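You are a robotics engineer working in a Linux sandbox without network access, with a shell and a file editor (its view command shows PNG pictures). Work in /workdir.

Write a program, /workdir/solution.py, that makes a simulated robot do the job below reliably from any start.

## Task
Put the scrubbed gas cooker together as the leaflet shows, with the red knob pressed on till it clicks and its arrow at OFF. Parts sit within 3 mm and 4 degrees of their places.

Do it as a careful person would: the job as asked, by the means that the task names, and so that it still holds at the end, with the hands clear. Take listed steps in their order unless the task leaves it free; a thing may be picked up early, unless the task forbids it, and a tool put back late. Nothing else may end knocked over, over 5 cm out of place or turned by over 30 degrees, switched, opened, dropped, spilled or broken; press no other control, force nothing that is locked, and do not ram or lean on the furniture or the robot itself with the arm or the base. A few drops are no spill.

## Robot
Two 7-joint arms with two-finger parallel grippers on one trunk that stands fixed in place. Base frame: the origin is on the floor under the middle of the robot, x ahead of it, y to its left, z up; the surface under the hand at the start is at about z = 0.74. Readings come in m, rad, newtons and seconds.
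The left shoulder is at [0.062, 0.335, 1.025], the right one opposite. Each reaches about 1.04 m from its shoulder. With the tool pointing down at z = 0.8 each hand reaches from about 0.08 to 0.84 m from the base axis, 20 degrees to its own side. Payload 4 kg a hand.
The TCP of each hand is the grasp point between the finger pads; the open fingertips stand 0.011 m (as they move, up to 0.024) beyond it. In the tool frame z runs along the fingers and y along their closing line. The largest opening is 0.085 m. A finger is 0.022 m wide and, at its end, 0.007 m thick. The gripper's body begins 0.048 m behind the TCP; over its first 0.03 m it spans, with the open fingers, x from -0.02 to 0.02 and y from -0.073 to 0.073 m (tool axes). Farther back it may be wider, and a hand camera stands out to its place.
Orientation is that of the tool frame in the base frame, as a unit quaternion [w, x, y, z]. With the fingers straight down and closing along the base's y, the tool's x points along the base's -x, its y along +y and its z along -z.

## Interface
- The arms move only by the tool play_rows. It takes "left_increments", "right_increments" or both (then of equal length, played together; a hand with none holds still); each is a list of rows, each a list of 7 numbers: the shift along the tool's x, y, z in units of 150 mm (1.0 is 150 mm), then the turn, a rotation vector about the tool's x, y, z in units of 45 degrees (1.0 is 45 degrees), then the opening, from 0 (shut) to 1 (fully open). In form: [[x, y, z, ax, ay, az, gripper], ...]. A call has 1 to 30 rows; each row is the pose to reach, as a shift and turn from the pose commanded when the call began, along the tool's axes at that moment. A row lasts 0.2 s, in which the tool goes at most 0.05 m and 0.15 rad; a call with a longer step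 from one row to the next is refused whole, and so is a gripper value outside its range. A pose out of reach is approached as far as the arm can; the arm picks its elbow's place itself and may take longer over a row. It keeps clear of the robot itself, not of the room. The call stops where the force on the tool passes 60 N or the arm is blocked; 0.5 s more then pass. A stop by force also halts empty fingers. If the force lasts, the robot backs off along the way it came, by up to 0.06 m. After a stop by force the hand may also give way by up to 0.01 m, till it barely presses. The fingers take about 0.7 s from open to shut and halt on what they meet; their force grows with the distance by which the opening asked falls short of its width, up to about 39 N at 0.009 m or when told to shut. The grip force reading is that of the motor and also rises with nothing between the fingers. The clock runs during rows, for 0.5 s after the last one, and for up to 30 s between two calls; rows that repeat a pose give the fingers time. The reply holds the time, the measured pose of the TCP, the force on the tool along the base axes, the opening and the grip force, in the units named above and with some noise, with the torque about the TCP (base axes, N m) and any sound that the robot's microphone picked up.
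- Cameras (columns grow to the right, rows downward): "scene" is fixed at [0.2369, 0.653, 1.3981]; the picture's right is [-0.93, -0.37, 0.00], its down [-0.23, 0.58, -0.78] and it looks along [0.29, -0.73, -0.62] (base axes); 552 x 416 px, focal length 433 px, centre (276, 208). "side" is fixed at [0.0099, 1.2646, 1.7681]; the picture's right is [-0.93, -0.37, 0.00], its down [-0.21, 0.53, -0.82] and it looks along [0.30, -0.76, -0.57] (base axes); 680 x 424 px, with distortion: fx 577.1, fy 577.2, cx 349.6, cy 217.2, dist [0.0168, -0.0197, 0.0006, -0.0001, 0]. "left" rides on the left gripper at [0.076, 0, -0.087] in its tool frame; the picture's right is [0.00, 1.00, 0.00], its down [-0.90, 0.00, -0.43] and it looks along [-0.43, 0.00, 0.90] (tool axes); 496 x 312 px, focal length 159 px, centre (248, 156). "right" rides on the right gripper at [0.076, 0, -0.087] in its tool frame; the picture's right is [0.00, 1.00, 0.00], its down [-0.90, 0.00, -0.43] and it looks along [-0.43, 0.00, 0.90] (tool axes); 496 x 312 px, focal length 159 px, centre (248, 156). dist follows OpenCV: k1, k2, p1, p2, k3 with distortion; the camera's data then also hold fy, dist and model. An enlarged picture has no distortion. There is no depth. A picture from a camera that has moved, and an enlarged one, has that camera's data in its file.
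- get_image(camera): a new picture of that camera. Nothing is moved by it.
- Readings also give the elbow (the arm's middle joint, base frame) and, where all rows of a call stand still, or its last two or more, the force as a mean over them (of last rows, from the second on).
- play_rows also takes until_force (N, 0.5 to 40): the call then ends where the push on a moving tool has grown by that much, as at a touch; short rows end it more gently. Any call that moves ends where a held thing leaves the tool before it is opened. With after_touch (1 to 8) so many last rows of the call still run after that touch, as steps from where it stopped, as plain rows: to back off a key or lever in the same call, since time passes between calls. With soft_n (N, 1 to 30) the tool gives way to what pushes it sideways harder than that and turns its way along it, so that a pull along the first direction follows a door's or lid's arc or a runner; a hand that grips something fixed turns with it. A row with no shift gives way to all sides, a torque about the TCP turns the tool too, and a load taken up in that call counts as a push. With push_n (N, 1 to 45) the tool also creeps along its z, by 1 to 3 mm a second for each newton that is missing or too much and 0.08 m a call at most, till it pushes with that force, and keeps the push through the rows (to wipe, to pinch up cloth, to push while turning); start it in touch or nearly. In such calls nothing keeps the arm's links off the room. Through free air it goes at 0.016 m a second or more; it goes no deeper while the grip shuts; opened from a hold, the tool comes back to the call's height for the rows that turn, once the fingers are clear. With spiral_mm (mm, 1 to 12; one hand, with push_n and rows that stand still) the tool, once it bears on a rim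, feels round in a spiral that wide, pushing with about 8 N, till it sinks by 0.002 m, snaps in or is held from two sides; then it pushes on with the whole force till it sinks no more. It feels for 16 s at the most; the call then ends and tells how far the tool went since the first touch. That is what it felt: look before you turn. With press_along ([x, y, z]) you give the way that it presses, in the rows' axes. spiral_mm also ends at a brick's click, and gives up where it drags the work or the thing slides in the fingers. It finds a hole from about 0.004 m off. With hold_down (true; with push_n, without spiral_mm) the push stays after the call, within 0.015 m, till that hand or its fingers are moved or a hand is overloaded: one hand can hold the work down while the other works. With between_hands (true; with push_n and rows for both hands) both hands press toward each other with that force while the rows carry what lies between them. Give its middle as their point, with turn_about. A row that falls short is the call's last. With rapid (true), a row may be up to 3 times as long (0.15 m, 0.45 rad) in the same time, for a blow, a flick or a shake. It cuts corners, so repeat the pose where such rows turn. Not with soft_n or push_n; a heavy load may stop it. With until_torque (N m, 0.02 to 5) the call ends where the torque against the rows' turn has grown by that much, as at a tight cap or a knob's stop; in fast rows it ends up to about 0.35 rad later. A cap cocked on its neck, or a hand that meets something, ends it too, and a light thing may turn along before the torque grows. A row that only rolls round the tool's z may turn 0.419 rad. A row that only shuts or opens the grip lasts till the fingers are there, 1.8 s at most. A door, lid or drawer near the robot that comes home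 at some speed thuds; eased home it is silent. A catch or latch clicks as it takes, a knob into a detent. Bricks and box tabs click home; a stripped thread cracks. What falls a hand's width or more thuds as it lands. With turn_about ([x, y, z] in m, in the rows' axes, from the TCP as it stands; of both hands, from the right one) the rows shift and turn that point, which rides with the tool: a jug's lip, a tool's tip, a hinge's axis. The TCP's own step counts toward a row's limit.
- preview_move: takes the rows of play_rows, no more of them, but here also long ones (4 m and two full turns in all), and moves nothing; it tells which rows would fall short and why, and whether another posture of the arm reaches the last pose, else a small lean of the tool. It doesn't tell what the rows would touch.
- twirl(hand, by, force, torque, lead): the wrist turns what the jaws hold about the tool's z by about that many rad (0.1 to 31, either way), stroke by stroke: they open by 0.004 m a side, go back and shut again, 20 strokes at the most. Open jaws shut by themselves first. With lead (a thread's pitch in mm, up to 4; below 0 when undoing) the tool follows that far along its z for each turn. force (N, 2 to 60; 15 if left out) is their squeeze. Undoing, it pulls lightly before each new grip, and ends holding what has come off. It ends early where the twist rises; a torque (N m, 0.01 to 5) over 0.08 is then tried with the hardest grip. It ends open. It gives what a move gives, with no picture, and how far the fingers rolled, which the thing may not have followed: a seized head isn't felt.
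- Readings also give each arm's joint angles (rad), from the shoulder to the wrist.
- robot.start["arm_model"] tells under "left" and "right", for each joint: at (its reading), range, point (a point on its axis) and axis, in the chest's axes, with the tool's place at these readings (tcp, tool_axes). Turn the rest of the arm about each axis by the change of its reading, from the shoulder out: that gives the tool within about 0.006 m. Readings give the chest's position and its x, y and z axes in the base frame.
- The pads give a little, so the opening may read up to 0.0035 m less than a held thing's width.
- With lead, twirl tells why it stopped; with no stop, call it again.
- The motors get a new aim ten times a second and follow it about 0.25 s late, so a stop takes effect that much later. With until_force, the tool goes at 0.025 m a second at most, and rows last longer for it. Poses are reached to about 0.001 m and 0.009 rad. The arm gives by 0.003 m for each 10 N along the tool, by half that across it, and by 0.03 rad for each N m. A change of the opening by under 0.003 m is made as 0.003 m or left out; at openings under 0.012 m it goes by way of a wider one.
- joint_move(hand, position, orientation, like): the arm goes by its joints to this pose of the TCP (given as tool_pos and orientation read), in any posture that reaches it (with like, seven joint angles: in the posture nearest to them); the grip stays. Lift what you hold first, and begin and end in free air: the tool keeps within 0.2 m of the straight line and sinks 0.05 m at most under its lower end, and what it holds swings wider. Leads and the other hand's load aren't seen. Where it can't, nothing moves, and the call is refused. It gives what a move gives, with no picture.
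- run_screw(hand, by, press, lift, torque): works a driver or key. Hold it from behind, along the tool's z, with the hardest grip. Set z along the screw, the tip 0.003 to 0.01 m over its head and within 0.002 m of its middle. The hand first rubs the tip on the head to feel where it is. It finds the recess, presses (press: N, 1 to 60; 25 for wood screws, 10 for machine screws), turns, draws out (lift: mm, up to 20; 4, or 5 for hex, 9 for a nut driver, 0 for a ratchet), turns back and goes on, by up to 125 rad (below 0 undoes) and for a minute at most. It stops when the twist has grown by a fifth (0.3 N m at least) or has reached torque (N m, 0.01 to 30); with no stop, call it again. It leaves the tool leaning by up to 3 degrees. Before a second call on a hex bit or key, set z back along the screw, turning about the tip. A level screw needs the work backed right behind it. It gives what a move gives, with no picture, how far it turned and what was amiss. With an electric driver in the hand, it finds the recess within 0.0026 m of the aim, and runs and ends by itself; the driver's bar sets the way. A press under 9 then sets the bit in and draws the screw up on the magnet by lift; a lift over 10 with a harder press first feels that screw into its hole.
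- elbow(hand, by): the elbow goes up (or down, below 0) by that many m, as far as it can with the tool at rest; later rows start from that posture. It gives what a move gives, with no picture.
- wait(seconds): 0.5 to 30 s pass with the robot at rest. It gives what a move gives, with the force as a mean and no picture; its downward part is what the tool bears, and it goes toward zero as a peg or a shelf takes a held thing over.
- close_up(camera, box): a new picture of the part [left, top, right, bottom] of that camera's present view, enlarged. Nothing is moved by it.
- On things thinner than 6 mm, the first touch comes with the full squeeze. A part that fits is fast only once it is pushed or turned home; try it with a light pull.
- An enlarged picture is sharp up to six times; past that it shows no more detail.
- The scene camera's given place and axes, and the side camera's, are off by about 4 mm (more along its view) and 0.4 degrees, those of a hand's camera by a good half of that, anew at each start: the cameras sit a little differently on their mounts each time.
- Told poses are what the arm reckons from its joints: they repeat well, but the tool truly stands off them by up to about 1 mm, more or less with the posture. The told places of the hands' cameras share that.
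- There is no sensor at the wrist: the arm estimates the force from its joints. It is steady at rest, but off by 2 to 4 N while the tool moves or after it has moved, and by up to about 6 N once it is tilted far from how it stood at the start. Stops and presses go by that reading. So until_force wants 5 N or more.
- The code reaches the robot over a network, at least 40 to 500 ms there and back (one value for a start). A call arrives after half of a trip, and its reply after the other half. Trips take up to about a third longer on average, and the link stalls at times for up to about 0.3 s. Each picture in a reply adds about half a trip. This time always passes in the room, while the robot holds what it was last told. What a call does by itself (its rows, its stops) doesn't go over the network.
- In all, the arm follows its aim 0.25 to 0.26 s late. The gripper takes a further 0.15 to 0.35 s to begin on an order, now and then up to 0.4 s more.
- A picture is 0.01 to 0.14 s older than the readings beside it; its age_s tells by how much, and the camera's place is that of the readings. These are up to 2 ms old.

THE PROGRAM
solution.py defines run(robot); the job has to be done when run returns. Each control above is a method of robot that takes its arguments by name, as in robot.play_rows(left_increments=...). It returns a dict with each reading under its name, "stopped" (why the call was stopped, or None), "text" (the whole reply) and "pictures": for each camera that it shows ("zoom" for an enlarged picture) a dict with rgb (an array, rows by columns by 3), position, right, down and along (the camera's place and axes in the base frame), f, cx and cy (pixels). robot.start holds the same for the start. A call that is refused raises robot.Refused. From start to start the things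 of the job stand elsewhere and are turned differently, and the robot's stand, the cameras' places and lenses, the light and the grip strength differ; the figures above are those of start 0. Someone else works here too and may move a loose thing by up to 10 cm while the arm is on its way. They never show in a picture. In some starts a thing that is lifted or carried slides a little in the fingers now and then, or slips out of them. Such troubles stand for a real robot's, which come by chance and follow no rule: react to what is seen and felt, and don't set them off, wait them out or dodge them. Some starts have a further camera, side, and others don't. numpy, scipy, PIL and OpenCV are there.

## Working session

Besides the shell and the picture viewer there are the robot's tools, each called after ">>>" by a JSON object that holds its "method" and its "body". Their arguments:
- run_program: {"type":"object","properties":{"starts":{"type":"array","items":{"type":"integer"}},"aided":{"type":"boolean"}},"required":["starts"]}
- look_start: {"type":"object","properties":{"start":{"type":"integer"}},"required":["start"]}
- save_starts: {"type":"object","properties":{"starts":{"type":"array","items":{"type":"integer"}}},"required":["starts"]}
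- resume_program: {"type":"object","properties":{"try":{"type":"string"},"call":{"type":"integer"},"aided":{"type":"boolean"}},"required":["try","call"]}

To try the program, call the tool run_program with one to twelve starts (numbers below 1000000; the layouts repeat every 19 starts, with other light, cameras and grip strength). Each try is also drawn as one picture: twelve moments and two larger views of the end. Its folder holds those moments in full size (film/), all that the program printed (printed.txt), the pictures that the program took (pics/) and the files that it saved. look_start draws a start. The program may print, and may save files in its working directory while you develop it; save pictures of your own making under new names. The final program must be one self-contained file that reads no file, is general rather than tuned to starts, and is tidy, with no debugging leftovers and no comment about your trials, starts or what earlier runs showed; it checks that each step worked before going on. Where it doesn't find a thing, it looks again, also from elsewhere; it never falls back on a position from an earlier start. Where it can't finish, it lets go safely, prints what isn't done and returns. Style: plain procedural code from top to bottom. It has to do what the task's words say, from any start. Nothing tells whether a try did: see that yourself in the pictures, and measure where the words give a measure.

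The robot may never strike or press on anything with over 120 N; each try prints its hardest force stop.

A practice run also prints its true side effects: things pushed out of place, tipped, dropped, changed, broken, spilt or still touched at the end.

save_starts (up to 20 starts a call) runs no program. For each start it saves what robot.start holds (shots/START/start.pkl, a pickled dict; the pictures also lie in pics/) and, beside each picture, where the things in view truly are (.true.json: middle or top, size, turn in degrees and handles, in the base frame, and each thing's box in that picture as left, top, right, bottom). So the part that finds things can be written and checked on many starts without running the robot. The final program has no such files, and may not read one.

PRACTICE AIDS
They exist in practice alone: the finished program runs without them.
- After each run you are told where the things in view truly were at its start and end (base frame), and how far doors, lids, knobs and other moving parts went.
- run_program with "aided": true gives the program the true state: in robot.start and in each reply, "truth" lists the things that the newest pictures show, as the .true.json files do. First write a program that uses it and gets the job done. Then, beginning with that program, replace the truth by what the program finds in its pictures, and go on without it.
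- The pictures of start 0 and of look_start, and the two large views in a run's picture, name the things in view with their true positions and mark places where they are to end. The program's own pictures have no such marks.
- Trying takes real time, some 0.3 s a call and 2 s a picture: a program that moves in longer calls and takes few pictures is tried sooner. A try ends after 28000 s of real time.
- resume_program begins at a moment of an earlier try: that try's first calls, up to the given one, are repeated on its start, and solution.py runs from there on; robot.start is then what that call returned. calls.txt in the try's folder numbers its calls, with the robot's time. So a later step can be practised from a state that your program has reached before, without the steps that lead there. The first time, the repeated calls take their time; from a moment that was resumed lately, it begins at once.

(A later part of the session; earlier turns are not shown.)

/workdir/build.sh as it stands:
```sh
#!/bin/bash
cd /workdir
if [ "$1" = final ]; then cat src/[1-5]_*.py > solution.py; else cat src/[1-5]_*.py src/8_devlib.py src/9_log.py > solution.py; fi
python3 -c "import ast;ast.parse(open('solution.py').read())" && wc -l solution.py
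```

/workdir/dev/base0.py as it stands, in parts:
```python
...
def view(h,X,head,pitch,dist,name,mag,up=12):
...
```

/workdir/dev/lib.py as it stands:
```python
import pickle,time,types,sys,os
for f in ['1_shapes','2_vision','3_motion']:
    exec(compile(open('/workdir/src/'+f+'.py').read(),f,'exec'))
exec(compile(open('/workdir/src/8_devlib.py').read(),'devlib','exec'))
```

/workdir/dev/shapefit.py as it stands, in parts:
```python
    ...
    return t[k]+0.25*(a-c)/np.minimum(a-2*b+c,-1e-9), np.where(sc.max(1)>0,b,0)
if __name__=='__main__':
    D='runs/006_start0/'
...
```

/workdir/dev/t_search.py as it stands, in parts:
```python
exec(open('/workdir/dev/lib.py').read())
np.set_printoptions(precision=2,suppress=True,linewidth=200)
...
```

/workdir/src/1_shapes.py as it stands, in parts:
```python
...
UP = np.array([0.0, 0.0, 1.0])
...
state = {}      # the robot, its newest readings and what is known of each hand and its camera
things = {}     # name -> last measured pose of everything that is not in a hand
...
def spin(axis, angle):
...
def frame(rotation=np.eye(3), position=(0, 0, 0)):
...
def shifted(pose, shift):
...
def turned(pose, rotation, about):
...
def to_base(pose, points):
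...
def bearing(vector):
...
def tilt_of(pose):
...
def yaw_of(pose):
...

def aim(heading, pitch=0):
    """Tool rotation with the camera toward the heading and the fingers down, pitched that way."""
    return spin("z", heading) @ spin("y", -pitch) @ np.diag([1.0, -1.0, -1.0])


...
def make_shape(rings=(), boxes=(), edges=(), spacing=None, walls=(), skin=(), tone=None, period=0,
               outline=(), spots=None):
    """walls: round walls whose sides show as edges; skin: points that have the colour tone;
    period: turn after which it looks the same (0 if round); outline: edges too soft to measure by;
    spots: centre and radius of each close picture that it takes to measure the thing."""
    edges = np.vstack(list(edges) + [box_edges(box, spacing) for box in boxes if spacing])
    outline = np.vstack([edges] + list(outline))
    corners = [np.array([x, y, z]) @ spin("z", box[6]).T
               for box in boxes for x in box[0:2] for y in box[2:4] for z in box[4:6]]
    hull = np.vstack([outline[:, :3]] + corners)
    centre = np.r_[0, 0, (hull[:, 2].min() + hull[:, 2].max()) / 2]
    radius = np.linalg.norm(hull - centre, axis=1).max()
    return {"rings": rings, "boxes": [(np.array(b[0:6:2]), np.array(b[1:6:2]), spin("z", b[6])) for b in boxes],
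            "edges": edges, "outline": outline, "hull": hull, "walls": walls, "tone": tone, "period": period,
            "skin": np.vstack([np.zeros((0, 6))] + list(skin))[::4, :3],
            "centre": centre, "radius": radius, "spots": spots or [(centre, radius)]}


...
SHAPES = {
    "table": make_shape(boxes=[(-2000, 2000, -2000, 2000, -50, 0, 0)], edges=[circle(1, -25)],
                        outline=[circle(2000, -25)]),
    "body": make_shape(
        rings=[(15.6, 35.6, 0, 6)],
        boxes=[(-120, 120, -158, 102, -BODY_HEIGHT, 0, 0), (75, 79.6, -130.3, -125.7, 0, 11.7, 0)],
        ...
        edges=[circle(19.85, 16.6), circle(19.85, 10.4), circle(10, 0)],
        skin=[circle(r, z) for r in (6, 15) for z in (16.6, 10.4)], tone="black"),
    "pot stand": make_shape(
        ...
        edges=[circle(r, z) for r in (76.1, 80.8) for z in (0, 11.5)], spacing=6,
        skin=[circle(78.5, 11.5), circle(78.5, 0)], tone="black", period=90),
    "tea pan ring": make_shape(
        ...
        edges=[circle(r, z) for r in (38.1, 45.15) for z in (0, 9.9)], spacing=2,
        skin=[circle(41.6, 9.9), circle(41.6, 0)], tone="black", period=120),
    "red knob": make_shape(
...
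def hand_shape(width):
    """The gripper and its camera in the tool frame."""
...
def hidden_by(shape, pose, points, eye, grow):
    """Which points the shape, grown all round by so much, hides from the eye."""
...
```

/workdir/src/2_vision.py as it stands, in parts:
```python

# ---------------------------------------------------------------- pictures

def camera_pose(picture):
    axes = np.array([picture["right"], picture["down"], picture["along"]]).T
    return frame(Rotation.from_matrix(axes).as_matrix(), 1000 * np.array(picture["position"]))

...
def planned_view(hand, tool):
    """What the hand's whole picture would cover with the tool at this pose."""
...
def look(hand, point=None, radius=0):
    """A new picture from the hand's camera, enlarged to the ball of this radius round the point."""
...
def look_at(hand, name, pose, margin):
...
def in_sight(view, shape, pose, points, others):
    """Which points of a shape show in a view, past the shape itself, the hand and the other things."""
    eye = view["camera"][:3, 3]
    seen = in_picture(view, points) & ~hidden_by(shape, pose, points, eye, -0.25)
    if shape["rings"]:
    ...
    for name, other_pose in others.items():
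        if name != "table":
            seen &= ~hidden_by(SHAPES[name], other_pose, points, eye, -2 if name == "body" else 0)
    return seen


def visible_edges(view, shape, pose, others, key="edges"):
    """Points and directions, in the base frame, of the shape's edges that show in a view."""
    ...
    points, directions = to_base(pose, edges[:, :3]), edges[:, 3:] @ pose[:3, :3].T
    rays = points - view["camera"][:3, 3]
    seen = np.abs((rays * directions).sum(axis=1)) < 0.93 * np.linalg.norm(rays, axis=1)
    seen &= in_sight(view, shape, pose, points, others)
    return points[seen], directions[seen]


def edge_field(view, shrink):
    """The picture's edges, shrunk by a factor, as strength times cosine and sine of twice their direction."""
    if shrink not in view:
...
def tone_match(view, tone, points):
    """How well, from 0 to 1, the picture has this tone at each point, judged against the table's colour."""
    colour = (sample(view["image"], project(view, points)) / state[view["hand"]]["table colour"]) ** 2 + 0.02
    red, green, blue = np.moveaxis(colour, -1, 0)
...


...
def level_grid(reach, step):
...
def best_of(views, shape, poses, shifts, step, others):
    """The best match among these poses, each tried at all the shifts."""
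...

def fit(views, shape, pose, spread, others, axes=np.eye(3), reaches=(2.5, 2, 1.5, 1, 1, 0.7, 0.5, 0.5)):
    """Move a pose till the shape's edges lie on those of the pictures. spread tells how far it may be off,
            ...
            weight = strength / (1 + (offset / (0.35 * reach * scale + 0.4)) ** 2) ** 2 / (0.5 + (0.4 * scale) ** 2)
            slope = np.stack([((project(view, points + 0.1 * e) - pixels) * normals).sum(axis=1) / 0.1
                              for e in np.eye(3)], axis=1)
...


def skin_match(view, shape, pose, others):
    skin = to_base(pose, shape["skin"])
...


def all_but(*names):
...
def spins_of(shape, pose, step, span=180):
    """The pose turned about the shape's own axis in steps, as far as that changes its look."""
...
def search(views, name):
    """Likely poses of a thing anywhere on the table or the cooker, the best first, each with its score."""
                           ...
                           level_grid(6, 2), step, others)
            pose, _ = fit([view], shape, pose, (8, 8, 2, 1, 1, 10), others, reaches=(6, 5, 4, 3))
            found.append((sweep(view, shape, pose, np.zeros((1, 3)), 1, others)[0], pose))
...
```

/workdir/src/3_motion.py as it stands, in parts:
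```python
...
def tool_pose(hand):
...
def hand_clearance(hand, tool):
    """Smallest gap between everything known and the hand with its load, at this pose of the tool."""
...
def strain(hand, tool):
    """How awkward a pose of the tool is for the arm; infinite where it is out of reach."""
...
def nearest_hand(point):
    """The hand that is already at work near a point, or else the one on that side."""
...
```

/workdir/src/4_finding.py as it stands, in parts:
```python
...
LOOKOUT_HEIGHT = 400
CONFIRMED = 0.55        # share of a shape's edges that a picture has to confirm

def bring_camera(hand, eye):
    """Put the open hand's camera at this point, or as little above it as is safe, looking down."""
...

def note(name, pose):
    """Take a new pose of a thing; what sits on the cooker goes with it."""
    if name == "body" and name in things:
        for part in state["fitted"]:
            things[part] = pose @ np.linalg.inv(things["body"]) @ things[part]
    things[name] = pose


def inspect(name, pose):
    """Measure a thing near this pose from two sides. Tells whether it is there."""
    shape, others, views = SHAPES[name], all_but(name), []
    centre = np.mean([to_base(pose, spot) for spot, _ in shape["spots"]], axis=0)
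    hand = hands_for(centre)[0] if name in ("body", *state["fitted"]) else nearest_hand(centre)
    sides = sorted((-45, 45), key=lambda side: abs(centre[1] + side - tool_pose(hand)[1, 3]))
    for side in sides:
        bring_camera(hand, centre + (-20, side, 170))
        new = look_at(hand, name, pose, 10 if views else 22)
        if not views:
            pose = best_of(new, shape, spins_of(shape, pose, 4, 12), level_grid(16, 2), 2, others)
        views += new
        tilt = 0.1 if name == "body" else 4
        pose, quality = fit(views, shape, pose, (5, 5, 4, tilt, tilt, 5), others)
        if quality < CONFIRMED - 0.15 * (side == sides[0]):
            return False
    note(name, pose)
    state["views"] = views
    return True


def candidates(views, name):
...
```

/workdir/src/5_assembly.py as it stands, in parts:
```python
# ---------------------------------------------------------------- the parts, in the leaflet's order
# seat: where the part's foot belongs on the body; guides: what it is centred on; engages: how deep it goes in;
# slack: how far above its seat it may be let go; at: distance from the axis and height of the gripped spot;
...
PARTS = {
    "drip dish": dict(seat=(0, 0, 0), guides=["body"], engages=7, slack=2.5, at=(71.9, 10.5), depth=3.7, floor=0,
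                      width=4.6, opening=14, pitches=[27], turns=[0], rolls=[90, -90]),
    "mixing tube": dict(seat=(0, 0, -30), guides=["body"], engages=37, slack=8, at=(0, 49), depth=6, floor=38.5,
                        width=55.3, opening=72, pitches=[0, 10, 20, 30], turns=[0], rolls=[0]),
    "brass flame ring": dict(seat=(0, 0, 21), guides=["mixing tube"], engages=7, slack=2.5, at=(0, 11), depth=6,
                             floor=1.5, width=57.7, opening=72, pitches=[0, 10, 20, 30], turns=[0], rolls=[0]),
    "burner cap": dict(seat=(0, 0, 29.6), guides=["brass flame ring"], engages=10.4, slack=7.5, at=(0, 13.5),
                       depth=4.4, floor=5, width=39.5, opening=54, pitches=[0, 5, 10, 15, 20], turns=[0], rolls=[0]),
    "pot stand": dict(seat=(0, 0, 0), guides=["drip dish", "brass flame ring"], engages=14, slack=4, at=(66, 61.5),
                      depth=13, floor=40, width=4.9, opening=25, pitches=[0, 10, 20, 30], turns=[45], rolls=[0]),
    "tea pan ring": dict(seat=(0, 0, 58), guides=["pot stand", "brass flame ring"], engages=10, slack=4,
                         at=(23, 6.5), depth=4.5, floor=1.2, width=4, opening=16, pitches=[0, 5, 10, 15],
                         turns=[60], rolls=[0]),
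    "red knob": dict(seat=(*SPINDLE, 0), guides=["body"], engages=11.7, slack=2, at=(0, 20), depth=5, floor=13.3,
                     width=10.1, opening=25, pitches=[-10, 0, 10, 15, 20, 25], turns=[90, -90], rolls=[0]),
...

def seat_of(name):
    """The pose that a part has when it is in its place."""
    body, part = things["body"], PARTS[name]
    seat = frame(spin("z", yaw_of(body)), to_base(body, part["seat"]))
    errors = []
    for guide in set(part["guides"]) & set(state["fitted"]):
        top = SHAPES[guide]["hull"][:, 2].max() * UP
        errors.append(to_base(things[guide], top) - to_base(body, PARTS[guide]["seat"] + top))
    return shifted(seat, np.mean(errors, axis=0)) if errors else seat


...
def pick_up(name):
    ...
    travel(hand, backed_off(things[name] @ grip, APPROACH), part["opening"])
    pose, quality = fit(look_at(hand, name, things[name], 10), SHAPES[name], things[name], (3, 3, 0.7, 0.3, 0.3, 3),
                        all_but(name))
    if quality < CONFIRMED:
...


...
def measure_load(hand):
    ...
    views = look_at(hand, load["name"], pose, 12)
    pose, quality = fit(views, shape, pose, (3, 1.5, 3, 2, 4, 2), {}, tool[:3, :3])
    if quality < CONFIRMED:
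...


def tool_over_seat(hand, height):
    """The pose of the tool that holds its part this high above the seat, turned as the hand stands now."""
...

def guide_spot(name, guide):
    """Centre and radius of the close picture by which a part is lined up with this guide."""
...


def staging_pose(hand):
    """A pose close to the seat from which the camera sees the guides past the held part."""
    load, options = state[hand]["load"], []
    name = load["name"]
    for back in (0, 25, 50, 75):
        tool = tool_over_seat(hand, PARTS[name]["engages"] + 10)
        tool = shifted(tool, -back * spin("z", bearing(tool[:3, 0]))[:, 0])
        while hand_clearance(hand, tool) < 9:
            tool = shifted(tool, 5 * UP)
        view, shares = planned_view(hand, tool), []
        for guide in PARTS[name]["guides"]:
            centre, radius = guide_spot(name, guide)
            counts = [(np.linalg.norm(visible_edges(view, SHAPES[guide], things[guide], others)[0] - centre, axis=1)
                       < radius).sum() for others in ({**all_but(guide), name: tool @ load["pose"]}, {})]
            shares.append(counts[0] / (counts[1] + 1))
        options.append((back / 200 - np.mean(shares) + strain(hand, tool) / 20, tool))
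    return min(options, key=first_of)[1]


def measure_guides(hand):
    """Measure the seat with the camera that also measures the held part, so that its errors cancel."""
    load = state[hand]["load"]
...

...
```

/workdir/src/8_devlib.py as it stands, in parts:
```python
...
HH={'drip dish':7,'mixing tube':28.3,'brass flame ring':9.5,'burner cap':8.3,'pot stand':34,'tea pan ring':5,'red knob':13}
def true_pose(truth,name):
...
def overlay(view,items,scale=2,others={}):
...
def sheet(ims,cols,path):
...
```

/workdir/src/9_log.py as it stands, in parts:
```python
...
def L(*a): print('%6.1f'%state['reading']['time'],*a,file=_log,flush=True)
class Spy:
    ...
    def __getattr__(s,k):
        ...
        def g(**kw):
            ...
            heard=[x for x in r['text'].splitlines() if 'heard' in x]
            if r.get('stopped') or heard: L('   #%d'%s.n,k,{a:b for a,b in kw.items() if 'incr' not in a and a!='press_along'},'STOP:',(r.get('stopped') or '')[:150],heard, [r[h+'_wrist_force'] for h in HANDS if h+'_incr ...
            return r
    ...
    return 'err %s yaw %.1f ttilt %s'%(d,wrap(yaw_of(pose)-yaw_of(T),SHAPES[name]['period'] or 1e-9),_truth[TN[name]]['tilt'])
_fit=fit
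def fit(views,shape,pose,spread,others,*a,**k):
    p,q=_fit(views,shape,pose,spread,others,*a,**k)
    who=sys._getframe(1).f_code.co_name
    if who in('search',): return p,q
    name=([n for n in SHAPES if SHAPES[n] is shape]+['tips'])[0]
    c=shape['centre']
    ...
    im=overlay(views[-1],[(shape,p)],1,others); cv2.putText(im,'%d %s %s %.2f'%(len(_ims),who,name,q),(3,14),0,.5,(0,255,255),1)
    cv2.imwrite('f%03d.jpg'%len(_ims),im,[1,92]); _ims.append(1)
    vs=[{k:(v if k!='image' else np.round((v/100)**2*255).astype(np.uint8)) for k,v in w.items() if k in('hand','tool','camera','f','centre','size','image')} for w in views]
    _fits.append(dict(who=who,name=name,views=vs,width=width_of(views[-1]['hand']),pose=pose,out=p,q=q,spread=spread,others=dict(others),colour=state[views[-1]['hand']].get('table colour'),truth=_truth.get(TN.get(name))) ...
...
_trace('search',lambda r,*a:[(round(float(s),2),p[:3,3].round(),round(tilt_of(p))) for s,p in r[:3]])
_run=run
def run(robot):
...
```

```bash
cd /workdir && sed -n 101,135p runs/009_start0/log.txt | cut -c1-190; cd runs/009_start0; python3 ../../dev/mont.py ../../dev/m.png 3 1 f003.jpg f005.jpg f007.jpg f013.jpg f014.jpg f016.jpg f017.jpg f027.jpg f036.jpg f037.jpg f040.jpg f049.jpg f050.jpg f051.jpg f052.jpg
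```

```text
 259.8 #155 staging_pose ['right'] [-47.2 -16.6  20.4]
 264.6   fit#41 measure_load right burner cap q=0.87 [ 552.1 -123.4  868.3] moved [-0.5  1.7 -0.2] 6.2 tilt 6.4 err [ 1.1  1.6 -2.7] yaw 0.0 ttilt 7
 264.6   fit#42 measure_guides right brass flame ring q=0.94 [ 597.8 -108.5  841.6] moved [-0.3  0.  -0.6] 0.0 tilt 0.5 err [ 0.8  1.5 -0.4] yaw -0.0 ttilt 0
 269.0   fit#43 measure_load right burner cap q=0.97 [ 598.2 -108.   868.2] moved [0.  0.2 0.3] 1.1 tilt 1.1 err [ 1.2  2.  -1.8] yaw -0.0 ttilt 1
 273.5 #167 settle ['right'] [-0.6 -0.8  0.1]
 273.5    #168 play_rows {'until_force': 8} STOP: stopped in row 9 (right hand): the force on the tool changed by as much as was asked; the commanded pose now lies on the row's line, as far 
 276.2 #168 lower_into_seat ['right'] (np.True_, 'height 4.5', 'off', array([0. , 0.7]))
 276.2    #169 TRUTH MOVED burner cap [0.598, -0.11, 0.855] -> [0.598, -0.11, 0.852] yaw -57.0 -59.0 tilt 0
 280.1 #170 put_in_place ['right'] 
 283.4   fit#44 inspect right burner cap q=0.95 [ 598.9 -108.1  850.9] moved [-1.1  0.7  1.9] 5.9 tilt 5.9 err [ 0.9  1.9 -1.1] yaw -0.0 ttilt 0
 285.3   fit#45 inspect right burner cap q=0.84 [ 598.8 -108.   850.4] moved [-0.1  0.1 -0.6] 5.4 tilt 0.9 err [ 0.8  2.  -1.6] yaw -0.0 ttilt 0
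 285.3 #175 locate ['burner cap'] 
 285.3 #175 is_seated ['burner cap'] (True, array([0.9, 0.8, 1.3]), 'tilt 0.9')
 292.8   fit#46 inspect left pot stand q=0.78 [629.9 163.8 777. ] moved [-0.6  0.2  0.5] 0.9 tilt 0.0 err [ 0.9 -1.2 -1. ] yaw -0.4 ttilt 0
 294.8   fit#47 inspect left pot stand q=0.78 [630.  164.  777.5] moved [0.2 0.2 0.5] 0.1 tilt 0.1 err [ 1.  -1.  -0.5] yaw -0.4 ttilt 0
 294.8 #180 locate ['pot stand'] 
 294.8 #180 is_seated ['pot stand'] (np.False_, array([ 31.9, 273.5, -67.5]), 'tilt 0.1')
 294.8 #180 plan_grip ['pot stand'] ('left', 'heading -33 lean 10', 'clutter 0.00')
 298.3   fit#48 pick_up left pot stand q=0.89 [629.5 163.7 777.6] moved [-0.5 -0.3  0.1] 0.2 tilt 0.2 err [ 0.5 -1.3 -0.4] yaw -0.4 ttilt 0
 300.0 #183 settle ['left'] [ 0.4 -0.2 -0.1]
 303.8 #185 pick_up ['pot stand'] width 4.9
 303.8 #185 staging_pose ['left'] [ 0.  0. 24.]
 312.0   fit#49 measure_load left pot stand q=0.77 [ 598.6 -109.7  869.1] moved [-0.7 -0.5 -0. ] 0.4 tilt 0.6 err [-0.4 -1.7 -0.9] yaw -0.5 ttilt 0
 312.0   fit#50 measure_guides left drip dish q=0.24 [ 597.6 -111.   817.5] moved [-0.  -1.7 -0.6] 0.0 tilt 0.7 err [-0.4 -0.  -1.7] yaw 0.0 ttilt 0
 312.0 !! #190 put_in_place the drip dish is no longer where it was
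 327.2 #196 clear_hands [] 
 332.9   fit#51 inspect right body q=0.81 [ 598.4 -109.8  780.8] moved [ 0.8 -0.6 -0.3] 0.1 tilt 1.4 err [ 0.5  1.5 -1. ] yaw 0.0 ttilt 0
 335.6   fit#52 inspect right body q=0.57 [ 598.3 -110.   781. ] moved [-0.  -0.2  0.1] 0.1 tilt 1.3 err [ 0.5  1.3 -0.9] yaw -0.1 ttilt 0
 335.6 #203 locate ['body'] 
 344.7   fit#53 inspect left pot stand q=0.82 [630.8 163.5 777.4] moved [-0.8 -0.  -0.4] 0.3 tilt 0.1 err [ 0.8 -1.5 -0.6] yaw -0.5 ttilt 0
 346.9   fit#54 inspect left pot stand q=0.79 [630.8 163.7 777.8] moved [-0.   0.3  0.4] 0.1 tilt 0.1 err [ 0.8 -1.3 -0.2] yaw -0.4 ttilt 0
 346.9 #209 locate ['pot stand'] 
 346.9 #209 is_seated ['pot stand'] (np.False_, array([ 31.8, 274.1, -67.1]), 'tilt 0.1')
 346.9 #209 plan_grip ['pot stand'] ('left', 'heading -33 lean 10', 'clutter 0.00')
 349.6   fit#55 pick_up left pot stand q=0.89 [630.1 163.5 777.4] moved [-0.7 -0.2 -0.4] 0.1 tilt 0.2 err [ 0.1 -1.5 -0.6] yaw -0.5 ttilt 0
```

View /workdir/dev/m.png

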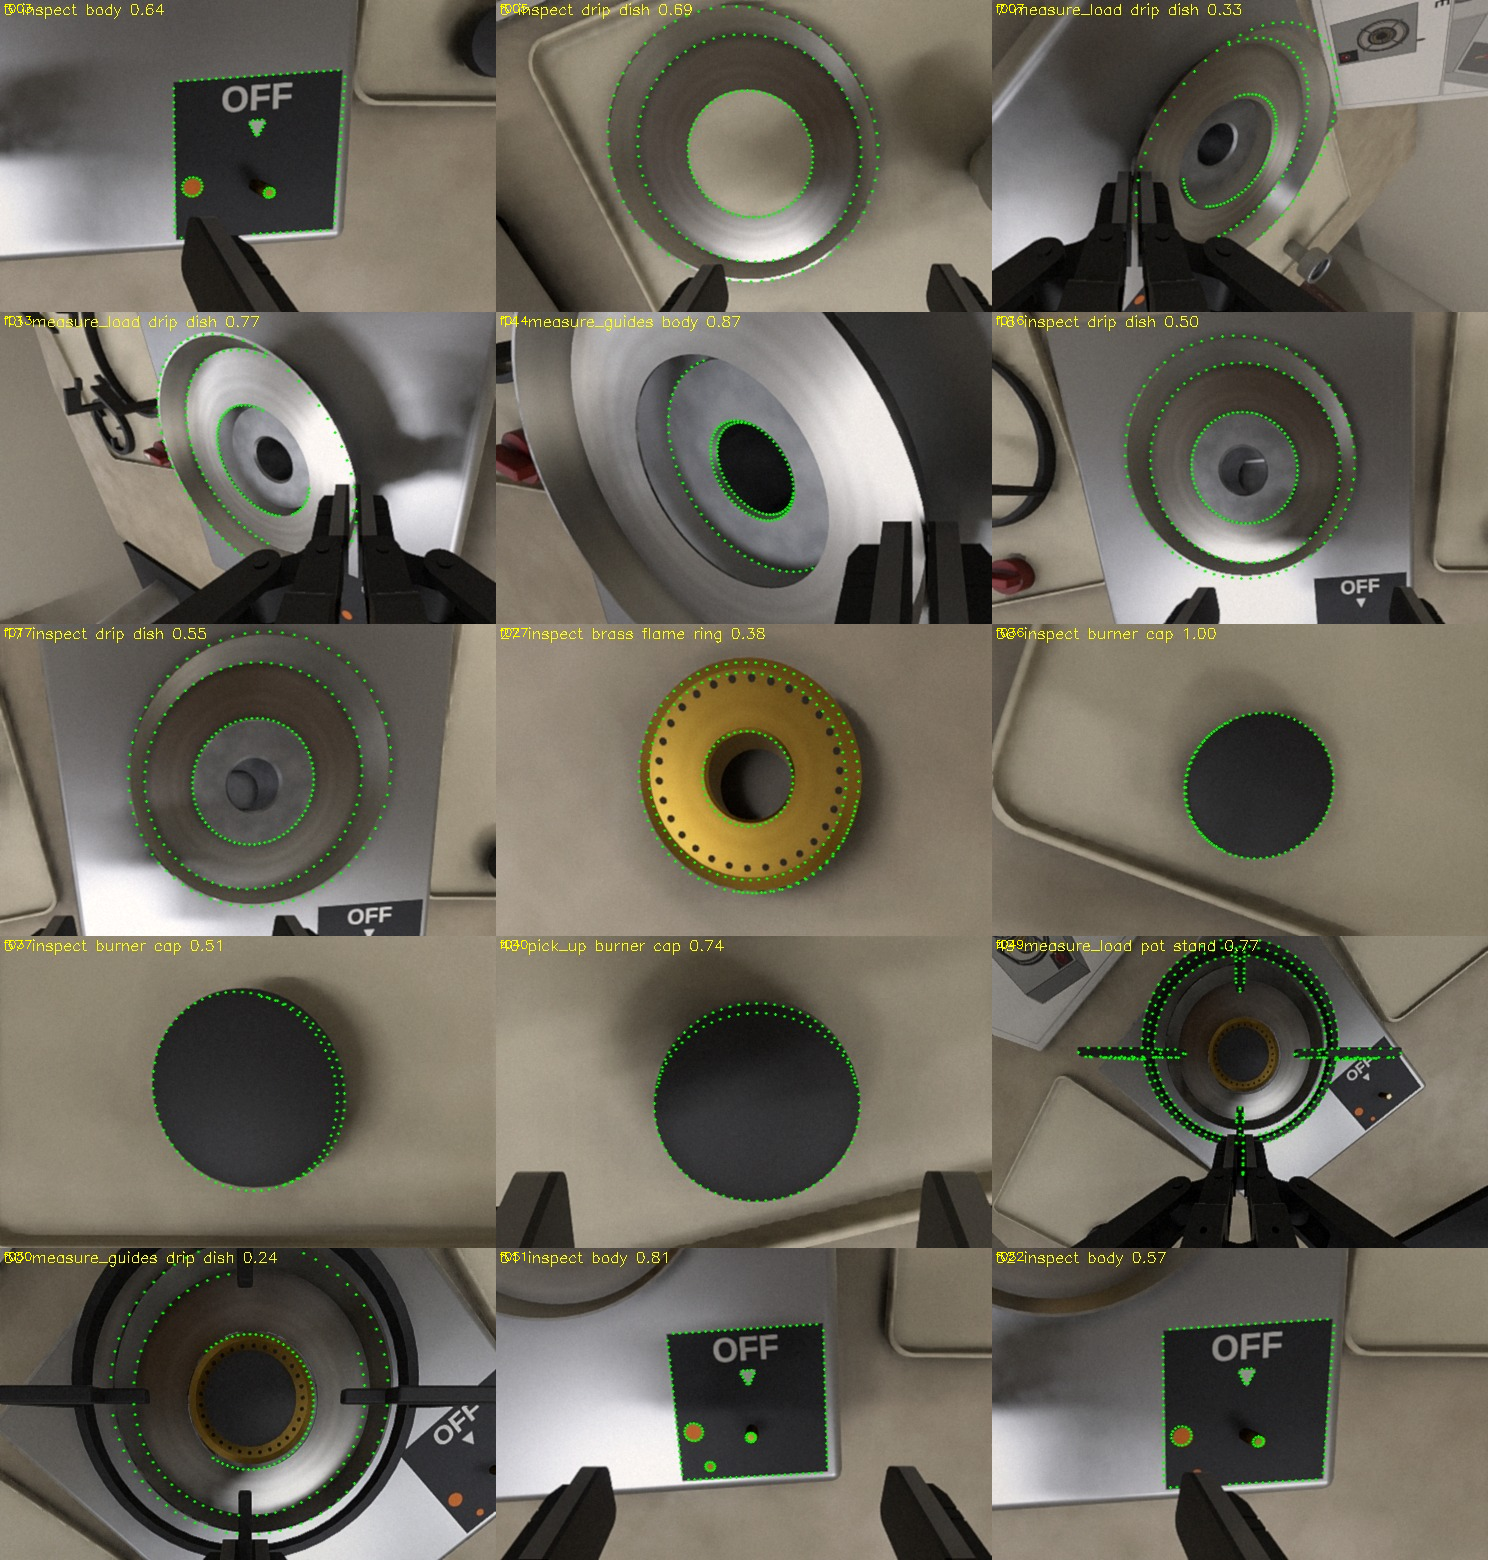

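```bash
cd /workdir && python3 - <<'E'
p='/workdir/src/1_shapes.py'; s=open(p).read()
s=s.replace('''               outline=(), spots=None):''','''               outline=(), spots=None, dull=False):''')
s=s.replace('''    spots: centre and radius of each close picture that it takes to measure the thing."""''','''    spots: centre and radius of each close picture that it takes to measure the thing;
    dull: its edges show only against the background."""''')
s=s.replace('''            "centre": centre, "radius": radius, "spots": spots or [(centre, radius)]}''','''            "centre": centre, "radius": radius, "spots": spots or [(centre, radius)], "dull": dull}''')
s=s.replace('''for z in (16.6, 10.4)], tone="black"),''','''for z in (16.6, 10.4)], tone="black", dull=True),''')
s=s.replace('''tone="black", period=90),''','''tone="black", period=90, dull=True),''')
s=s.replace('''tone="black", period=120),''','''tone="black", period=120, dull=True),''')
open(p,'w').write(s)
p='/workdir/src/2_vision.py'; s=open(p).read()
s=s.replace('''    rays = points - view["camera"][:3, 3]
    seen = np.abs((rays * directions).sum(axis=1)) < 0.93 * np.linalg.norm(rays, axis=1)
    seen &= in_sight(view, shape, pose, points, others)
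''','''    rays = points - view["camera"][:3, 3]
    rays /= np.linalg.norm(rays, axis=1, keepdims=True)
    across = np.cross(rays, directions)
    seen = (np.linalg.norm(across, axis=1) > 0.37) & in_sight(view, shape, pose, points, others)
    if shape["dull"]:
        seen &= ~np.all([hidden_by(shape, pose, points + 120 * rays + side * across, view["camera"][:3, 3], 0)
                         for side in (0.5, -0.5)], axis=0)
''')
s=s.replace('''def skin_match(''','''def measure(views, shape, pose, spread, others, axes=np.eye(3), tries=12):
    """Fit a shape from several first guesses within the spread, till one of them is well confirmed."""
    chance, centre, results = np.random.default_rng(0), to_base(pose, shape["centre"]), []
    for attempt in range(tries):
        off = chance.normal(size=6) * spread * (attempt > 1)
        turn = Rotation.from_rotvec(axes @ off[3:], degrees=True).as_matrix()
        guess = shifted(turned(pose, turn, centre), axes @ off[:3])
        results.append(fit(views, shape, guess, spread, others, axes, REACHES[2 * (attempt == 0):]))
        if attempt and max(quality for _, quality in results) > 0.75:
            break
    return max(results, key=lambda result: result[1])


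def skin_match(''')
s=s.replace('''reaches=(2.5, 2, 1.5, 1, 1, 0.7, 0.5, 0.5)):''','''reaches=REACHES):''')
s=s.replace('''# ---------------------------------------------------------------- pictures
''','''# ---------------------------------------------------------------- pictures

REACHES = (5, 4, 2.5, 2, 1.5, 1, 1, 0.7, 0.5, 0.5)      # how far an edge is looked for, round by round

''')
open(p,'w').write(s)
E
cat > dev/refit.py <<'E'
exec(open('/workdir/dev/lib.py').read())
np.set_printoptions(precision=1,suppress=True,linewidth=200)
def load(run): return pickle.load(open(f'/workdir/runs/{run}/fits.pkl','rb'))
def views_of(e,last=False):
    vs=[]
    for v in e['views'][-(2 if e['name']=='body' and e['who']=='inspect' else 1):] if last else e['views']:
        v=dict(v); v['image']=100*np.sqrt(v['image'].astype(np.float32)/255); v['gripper']=hand_shape(e['width']); vs.append(v)
        state[v['hand']]={'table colour':e['colour']}
    return vs
def terr(e,p):
    t=e['truth']
    if not t: return np.zeros(3)
    T=true_pose([t],e['name'])
    if e['name']=='body': return p[:3,3]-T[:3,3]
    return to_base(p,UP*HH[e['name']])-(T[:3,3]+UP*HH[e['name']])
if __name__=='__main__':
    F=load(sys.argv[1]); ims=[]
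    for k in map(int,sys.argv[2:]):
        e=F[k]; vs=views_of(e,True); sh=SHAPES[e['name']]; t=time.time()
        p,q=measure(vs,sh,e['pose'],e['spread'],e['others'],vs[-1]['tool'][:3,:3] if e['who']=='measure_load' else np.eye(3))
        print(k,e['who'],e['name'],'q %.2f -> %.2f'%(e['q'],q),terr(e,e['out']),terr(e,p),'tilt %.1f -> %.1f'%(tilt_of(e['out']),tilt_of(p)),e['truth'] and e['truth']['tilt'],'%.1fs'%(time.time()-t))
        im=overlay(vs[-1],[(sh,p)],1,e['others']); cv2.putText(im,'%d %.2f'%(k,q),(3,14),0,.5,(0,255,255),1); ims.append(im)
    sheet(ims[:15],3,'/workdir/dev/m.png')
E
python3 dev/refit.py 009_start0 7 16 17 27 36 37 46 49 50 4 5 6 10 11 12 13 15 38 39 40 41 43 44 45 47 48 3 9 52
```

```text
7 measure_load drip dish q 0.33 -> 0.76 [3.3 1.6 0. ] [ 0.3  0.4 -1.3] tilt 1.6 -> 1.4 0 0.1s
16 inspect drip dish q 0.50 -> 0.64 [0.7 3.  0.4] [-0.3  3.5  0.3] tilt 2.6 -> 3.6 0 0.4s
17 inspect drip dish q 0.55 -> 0.66 [ 0.5  1.  -0.5] [-0.   0.6 -2.2] tilt 0.7 -> 2.7 0 0.3s
27 inspect brass flame ring q 0.38 -> 0.93 [-0.3  2.2  0. ] [0.6 2.  1.2] tilt 0.3 -> 0.2 0 0.1s
36 inspect burner cap q 1.00 -> 1.00 [ 0.7  1.3 -2.2] [ 0.6  1.8 -1.5] tilt 7.2 -> 0.7 0 0.1s
37 inspect burner cap q 0.51 -> 0.89 [ 1.2  1.6 -1.5] [ 1.2  1.3 -0.9] tilt 9.1 -> 3.2 0 0.1s
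46 inspect pot stand q 0.78 -> 0.97 [ 0.9 -1.2 -1. ] [ 0.9 -1.2 -0.9] tilt 0.0 -> 0.1 0 0.1s
49 measure_load pot stand q 0.77 -> 0.82 [-0.4 -1.7 -0.9] [-0.3 -1.9 -0.7] tilt 0.6 -> 0.6 0 0.1s
50 measure_guides drip dish q 0.24 -> 0.66 [-0.4 -0.  -1.7] [-0.9 -1.9 -1.8] tilt 0.7 -> 0.7 0 0.3s
4 inspect drip dish q 0.74 -> 0.81 [ 0.9  1.3 -1.2] [ 1.   1.3 -1.1] tilt 0.3 -> 0.1 0 0.1s
5 inspect drip dish q 0.69 -> 0.88 [ 0.9  1.1 -0.8] [ 1.5  1.2 -0.1] tilt 0.9 -> 0.2 0 0.1s
6 pick_up drip dish q 0.80 -> 0.80 [ 0.3  0.2 -2. ] [ 0.3  0.2 -2. ] tilt 0.4 -> 0.4 0 0.1s
10 inspect drip dish q 0.80 -> 0.80 [ 0.5  0.9 -1.3] [ 0.5  0.9 -1.3] tilt 0.2 -> 0.2 0 0.1s
11 inspect drip dish q 0.81 -> 0.86 [ 0.5  0.7 -0.9] [ 0.7  0.7 -0.5] tilt 0.3 -> 0.3 0 0.1s
12 pick_up drip dish q 0.87 -> 0.87 [ 1.4 -1.4 -0.6] [ 1.4 -1.4 -0.6] tilt 0.1 -> 0.1 0 0.1s
13 measure_load drip dish q 0.77 -> 0.87 [1.  2.2 0.9] [1.8 1.4 0.8] tilt 0.8 -> 0.2 1 0.0s
15 measure_load drip dish q 0.76 -> 0.82 [0.2 2.5 0.2] [ 0.8  1.9 -0.1] tilt 0.3 -> 0.7 1 0.0s
38 inspect burner cap q 1.00 -> 1.00 [ 0.7  1.1 -2.2] [ 0.5  1.6 -1.6] tilt 7.3 -> 0.5 0 0.1s
39 inspect burner cap q 0.59 -> 0.88 [ 1.1  1.6 -1.2] [ 1.1  1.5 -0.9] tilt 6.8 -> 3.4 0 0.1s
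40 pick_up burner cap q 0.74 -> 0.93 [ 1.3  1.3 -1.3] [ 1.3  1.3 -1.3] tilt 6.8 -> 6.8 0 0.1s
41 measure_load burner cap q 0.87 -> 0.92 [ 1.1  1.6 -2.7] [ 1.3  1.7 -2.4] tilt 6.4 -> 5.1 7 0.0s
43 measure_load burner cap q 0.97 -> 0.98 [ 1.2  2.  -1.8] [ 1.2  2.  -1.9] tilt 1.1 -> 1.5 1 0.0s
44 inspect burner cap q 0.95 -> 0.96 [ 0.9  1.9 -1.1] [ 0.8  1.7 -0.8] tilt 5.9 -> 0.7 0 0.1s
45 inspect burner cap q 0.84 -> 1.00 [ 0.8  2.  -1.6] [ 0.6  2.4 -0.6] tilt 0.9 -> 1.8 0 0.1s
47 inspect pot stand q 0.78 -> 0.97 [ 1.  -1.  -0.5] [ 1.2 -0.9 -0.3] tilt 0.1 -> 0.2 0 0.1s
48 pick_up pot stand q 0.89 -> 1.00 [ 0.5 -1.3 -0.4] [ 0.5 -1.3 -0.2] tilt 0.2 -> 0.2 0 0.1s
3 inspect body q 0.64 -> 0.78 [ 0.1  1.4 -0.9] [-0.5  1.4 -1.3] tilt 1.6 -> 1.6 0 0.1s
9 inspect body q 0.63 -> 0.79 [ 0.2  1.6 -1.1] [-0.2  1.7 -0.8] tilt 1.5 -> 1.5 0 0.1s
52 inspect body q 0.57 -> 0.91 [ 0.5  1.3 -0.9] [-1.1  1.4 -2.5] tilt 1.3 -> 1.4 0 0.1s
```

View /workdir/dev/m.png

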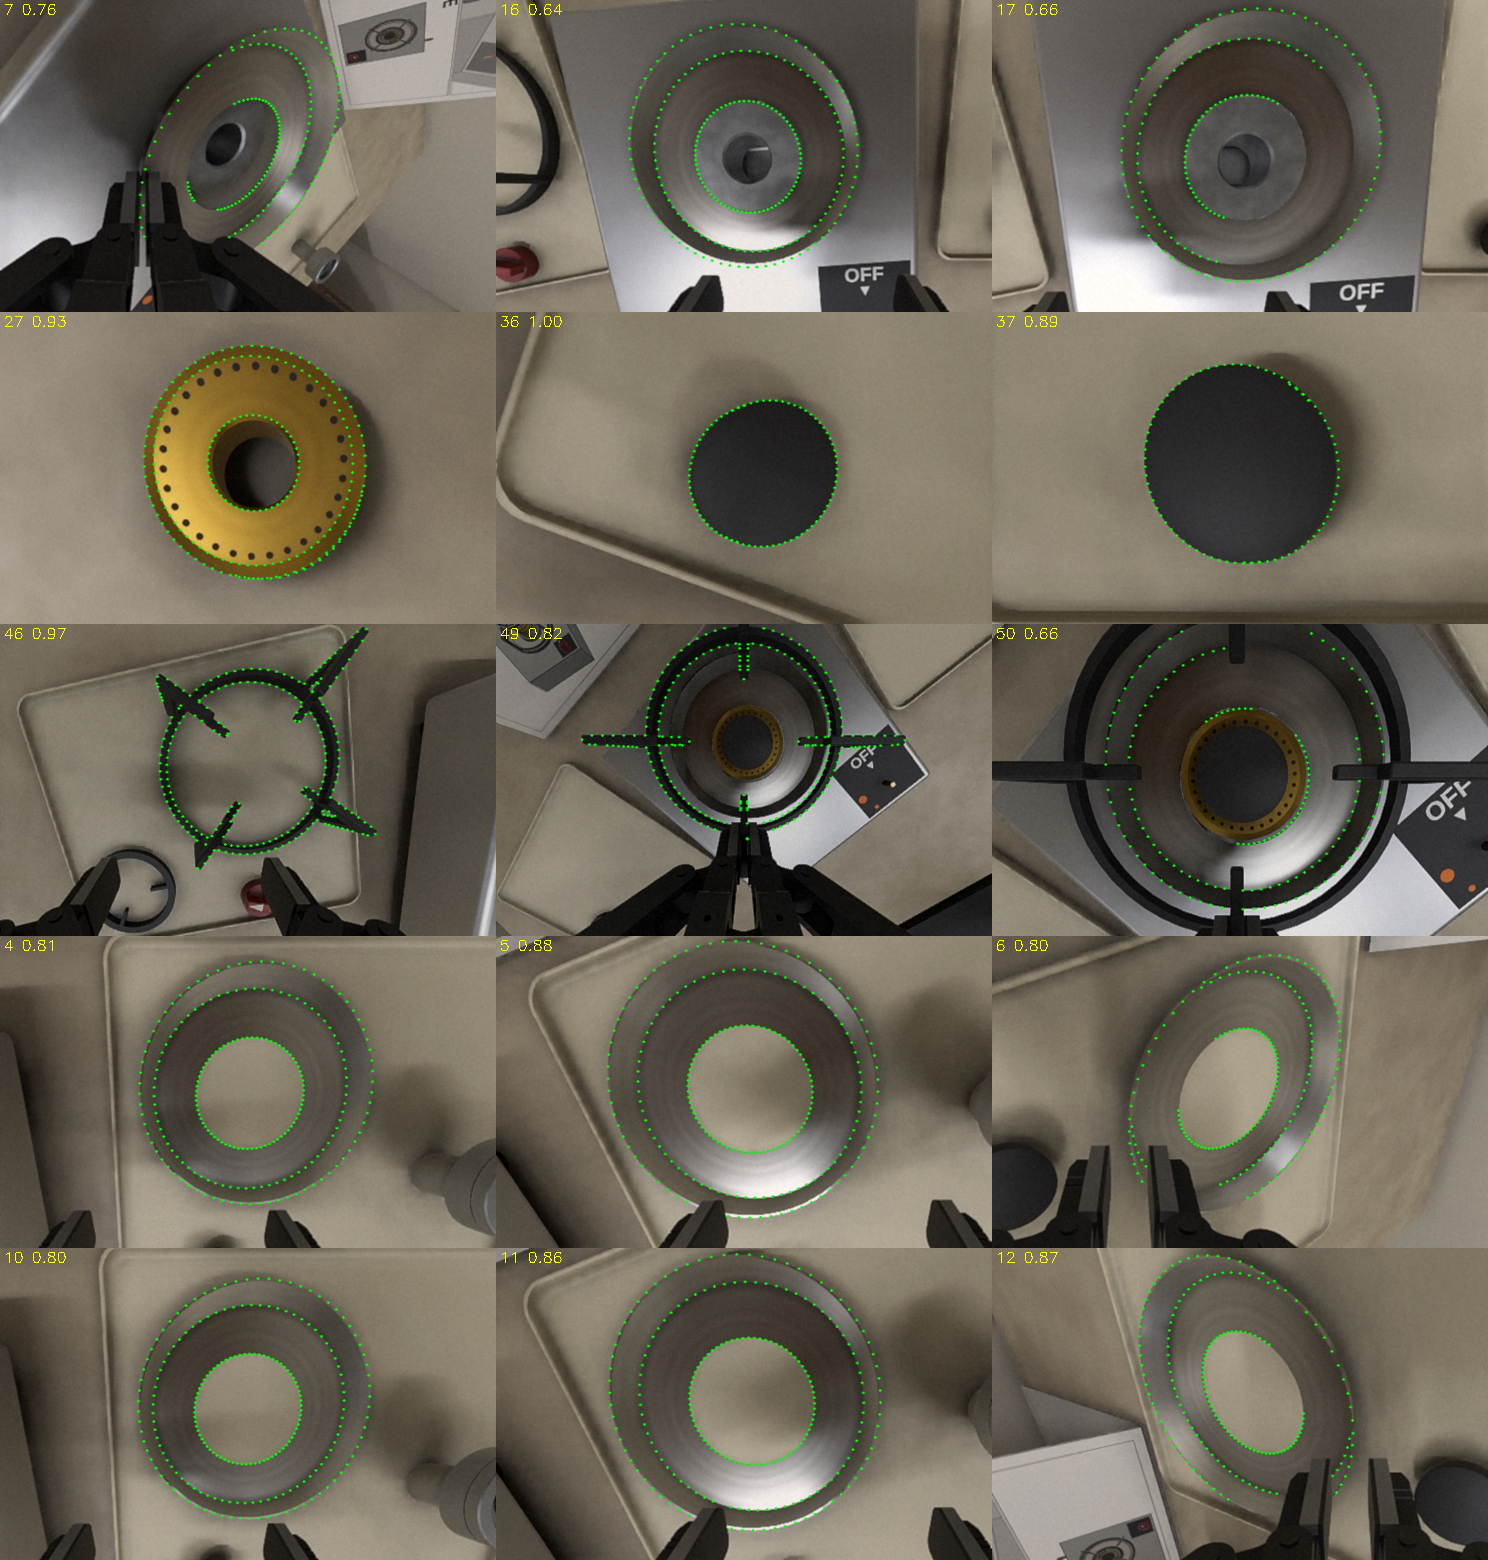

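```bash
cd /workdir && python3 - <<'E'
def sub(p,*pairs):
    p='/workdir/src/'+p; s=open(p).read()
    for a,b in zip(pairs[::2],pairs[1::2]):
        assert s.count(a)==1,(p,a,s.count(a)); s=s.replace(a,b)
    open(p,'w').write(s)
open('/workdir/dev/sub.py','w').write('''def sub(p,*pairs):
    p='/workdir/src/'+p; s=open(p).read()
    for a,b in zip(pairs[::2],pairs[1::2]):
        assert s.count(a)==1,(p,a,s.count(a)); s=s.replace(a,b)
    open(p,'w').write(s)
def redef(p,name,new):
    import re
    p='/workdir/src/'+p; s=open(p).read()
    m=re.search(r'^def '+name+r'\\(.*?(?=^\\n\\n\\S|\\Z)',s,re.S|re.M); assert m,name
    open(p,'w').write(s[:m.start()]+new.strip('\\n')+'\\n'+s[m.end():] if new else s[:m.start()]+s[m.end()+2:])
''')
exec(open('/workdir/dev/sub.py').read())
sub('1_shapes.py','''def aim(heading''','''def levelled(pose, about):
    """The pose set upright, turning about a point given in its own frame."""
    return turned(pose, spin("z", yaw_of(pose)) @ pose[:3, :3].T, to_base(pose, about))


def midway(pose, other, about):
    """The mean of two poses, taken at a point given in their own frame."""
    turn = Rotation.from_matrix(other[:3, :3] @ pose[:3, :3].T).as_rotvec() / 2
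    centre = to_base(pose, about)
    return shifted(turned(pose, Rotation.from_rotvec(turn).as_matrix(), centre), (to_base(other, about) - centre) / 2)


def aim(heading''')
sub('2_vision.py','''        if name != "table":
            seen &= ~hidden_by(SHAPES[name], other_pose, points, eye, -2 if name == "body" else 0)
''','''        if name == "body":
            seen &= ~hidden_by(SHAPES[name], shifted(other_pose, -3 * UP), points, eye, 1.2)
        elif name != "table":
            seen &= ~hidden_by(SHAPES[name], other_pose, points, eye, 0)
''',
'''            slope = np.stack([((project''','''            weight *= min(1, 60 / len(points))
            slope = np.stack([((project''',
'''            pose, _ = fit([view], shape, pose, (8, 8, 2, 1, 1, 10), others, reaches=(6, 5, 4, 3))''',
'''            pose, _ = fit([view], shape, pose, (8, 8, 1, 0.01, 0.01, 10), others, reaches=(6, 5, 4, 3))''')
redef('4_finding.py','note','''
def note(name, pose):
    """Take a new pose of a thing; the cooker and what sits on it shift together."""
    if name in things and name in ("body", *state["fitted"]):
        change = pose @ np.linalg.inv(things[name])
        for other in ("body", *state["fitted"]):
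            things[other] = change @ things[other]
    things[name] = pose
''')
redef('4_finding.py','inspect','''
def inspect(name, pose):
    """Measure a thing near this pose from two sides. Tells whether it is there."""
    shape, others, views, results = SHAPES[name], all_but(name), [], []
    centre = np.mean([to_base(pose, spot) for spot, _ in shape["spots"]], axis=0)
    hand, tilt = nearest_hand(centre), 0.01 if name == "body" else 3
    for side in sorted((-50, 50), key=lambda side: abs(centre[1] + side - tool_pose(hand)[1, 3])):
        bring_camera(hand, centre + (-20, side, 170))
        new = look_at(hand, name, pose, 10 if views else 22)
        if not views:
            pose = best_of(new, shape, spins_of(shape, pose, 4, 12), level_grid(16, 2), 2, others)
        pose, quality = measure(new, shape, pose, (3, 3, 3, tilt, tilt, 3), others)
        if quality < CONFIRMED:
            return False
        views += new
        results.append(pose)
    pose = midway(*results, shape["centre"])
    note(name, levelled(pose, shape["centre"]) if tilt_of(pose) < 3.5 else pose)
    state["views"] = views
    return True
''')
sub('4_finding.py','CONFIRMED = 0.55 ','CONFIRMED = 0.45 ')
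sub('5_assembly.py','guides: what it is','guide: what it is',
'(0, 0, 0), guides=["body"], engages=7, slack=2.5, at=(71.9, 10.5), depth=3.7','(0, 0, 0), guide="body", engages=7, slack=2.5, at=(71.9, 10.5), depth=3',
'(0, 0, -30), guides=["body"]','(0, 0, -30), guide="body"','guides=["mixing tube"]','guide="mixing tube"','guides=["brass flame ring"]','guide="brass flame ring"',
'guides=["drip dish", "brass flame ring"]','guide="brass flame ring"','guides=["pot stand", "brass flame ring"]','guide="pot stand"','0), guides=["body"], engages=11.7','0), guide="body", engages=11.7',
'width=4.6, opening=14','width=4.6, opening=13',
'''pose, quality = fit(look_at(hand, name, things[name], 10), SHAPES[name], things[name], (3, 3, 0.7, 0.3, 0.3, 3),
                        all_but(name))''','''pose, quality = measure(look_at(hand, name, things[name], 10), SHAPES[name], things[name],
                            (3, 3, 0.3, 0.01, 0.01, 3), all_but(name))''',
'pose, quality = fit(views, shape, pose, (3, 1.5, 3, 2, 4, 2), {}, tool[:3, :3])','pose, quality = measure(views, shape, pose, (3, 1.5, 3, 1.5, 3, 1.5), {}, tool[:3, :3], tries=40)',
'        measure_guides(hand)\n','        measure_guide(hand)\n')
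redef('5_assembly.py','seat_of','''
def seat_of(name):
    """The pose that a part has when it is in its place."""
    body, guide = things["body"], PARTS[name]["guide"]
    seat = frame(spin("z", yaw_of(body)), to_base(body, PARTS[name]["seat"]))
    if guide == "body":
        return seat
    return shifted(seat, things[guide][:3, 3] - to_base(body, PARTS[guide]["seat"]))
''')
redef('5_assembly.py','guide_spot','''
def guide_spot(name):
    """Centre and radius of the close picture of its guide by which a part is lined up."""
    guide = PARTS[name]["guide"]
    return min(((to_base(things[guide], centre), radius) for centre, radius in SHAPES[guide]["spots"]),
               key=lambda spot: np.linalg.norm(spot[0] - seat_of(name)[:3, 3]))
''')
redef('5_assembly.py','staging_pose','''
def staging_pose(hand):
    """A pose close to the seat from which the camera sees the guide past the held part."""
    load, options = state[hand]["load"], []
    name, guide = load["name"], PARTS[load["name"]]["guide"]
    centre, radius = guide_spot(name)
    for back in (0, 25, 50, 75):
        tool = tool_over_seat(hand, PARTS[name]["engages"] + 10)
        tool = shifted(tool, -back * spin("z", bearing(tool[:3, 0]))[:, 0])
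        while hand_clearance(hand, tool) < 9:
            tool = shifted(tool, 5 * UP)
        view, counts = planned_view(hand, tool), []
        for others in ({**all_but(guide), name: tool @ load["pose"]}, {}):
            points, _ = visible_edges(view, SHAPES[guide], things[guide], others)
            counts.append((np.linalg.norm(points - centre, axis=1) < radius).sum())
        options.append((back / 200 - counts[0] / (counts[1] + 1) + strain(hand, tool) / 20, tool))
    return min(options, key=first_of)[1]
''')
redef('5_assembly.py','measure_guides','''
def measure_guide(hand):
    """Measure the seat with the camera that also measures the held part, so that its errors cancel."""
    load = state[hand]["load"]
    name, guide = load["name"], PARTS[load["name"]]["guide"]
    centre, radius = guide_spot(name)
    others = {**all_but(guide), name: tool_pose(hand) @ load["pose"]}
    pose, quality = measure([look(hand, centre, radius + 8)], SHAPES[guide], things[guide],
                            (3, 3, 0.5, 0.01, 0.01, 0.01), others)
    if quality < CONFIRMED:
        raise RuntimeError(f"the {guide} is no longer where it was")
    note(guide, pose)
    load["seat"][:3, 3] = seat_of(name)[:3, 3]
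''')
sub('9_log.py','''_fit=fit
def fit(views,shape,pose,spread,others,*a,**k):
    p,q=_fit(views,shape,pose,spread,others,*a,**k)
    who=sys._getframe(1).f_code.co_name
    if who in('search',): return p,q
''','''_fit=fit; _measure=measure
def fit(*a,**k):
    r=_fit(*a,**k); who=sys._getframe(1).f_code.co_name
    return _logfit(who,*r,*a[:5]) if who=='calibrate' else r
def measure(*a,**k): return _logfit(sys._getframe(1).f_code.co_name,*_measure(*a,**k),*a[:5])
def _logfit(who,p,q,views,shape,pose,spread,others):
''',
'''_run=run''','''_so=set_opening
def set_opening(hand,o):
    if o==0: e=tool_pose(hand)[:3,3]-state['failed grips'][-1][:3,3]; f=state['reading'][hand+'_wrist_force']
    _so(hand,o)
    if o==0: L('  close: off',e,f,'->',tool_pose(hand)[:3,3]-state['failed grips'][-1][:3,3],state['reading'][hand+'_wrist_force'])
_run=run''',"(r.get('stopped') or '')[:150]","(r.get('stopped') or '')[:100]",
"    cv2.imwrite('f%03d.jpg'%len(_ims),im,[1,92]); _ims.append(1)\n","    cv2.imwrite('f%03d.jpg'%len(_ims),im,[1,88]); _ims.append(1)\n")
E
./build.sh; df -h /workdir | tail -1; du -sh runs/009_start0
```

```text
1169 solution.py
/dev/vda        252G  1.9G   80G   3% /
104M	runs/009_start0
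```

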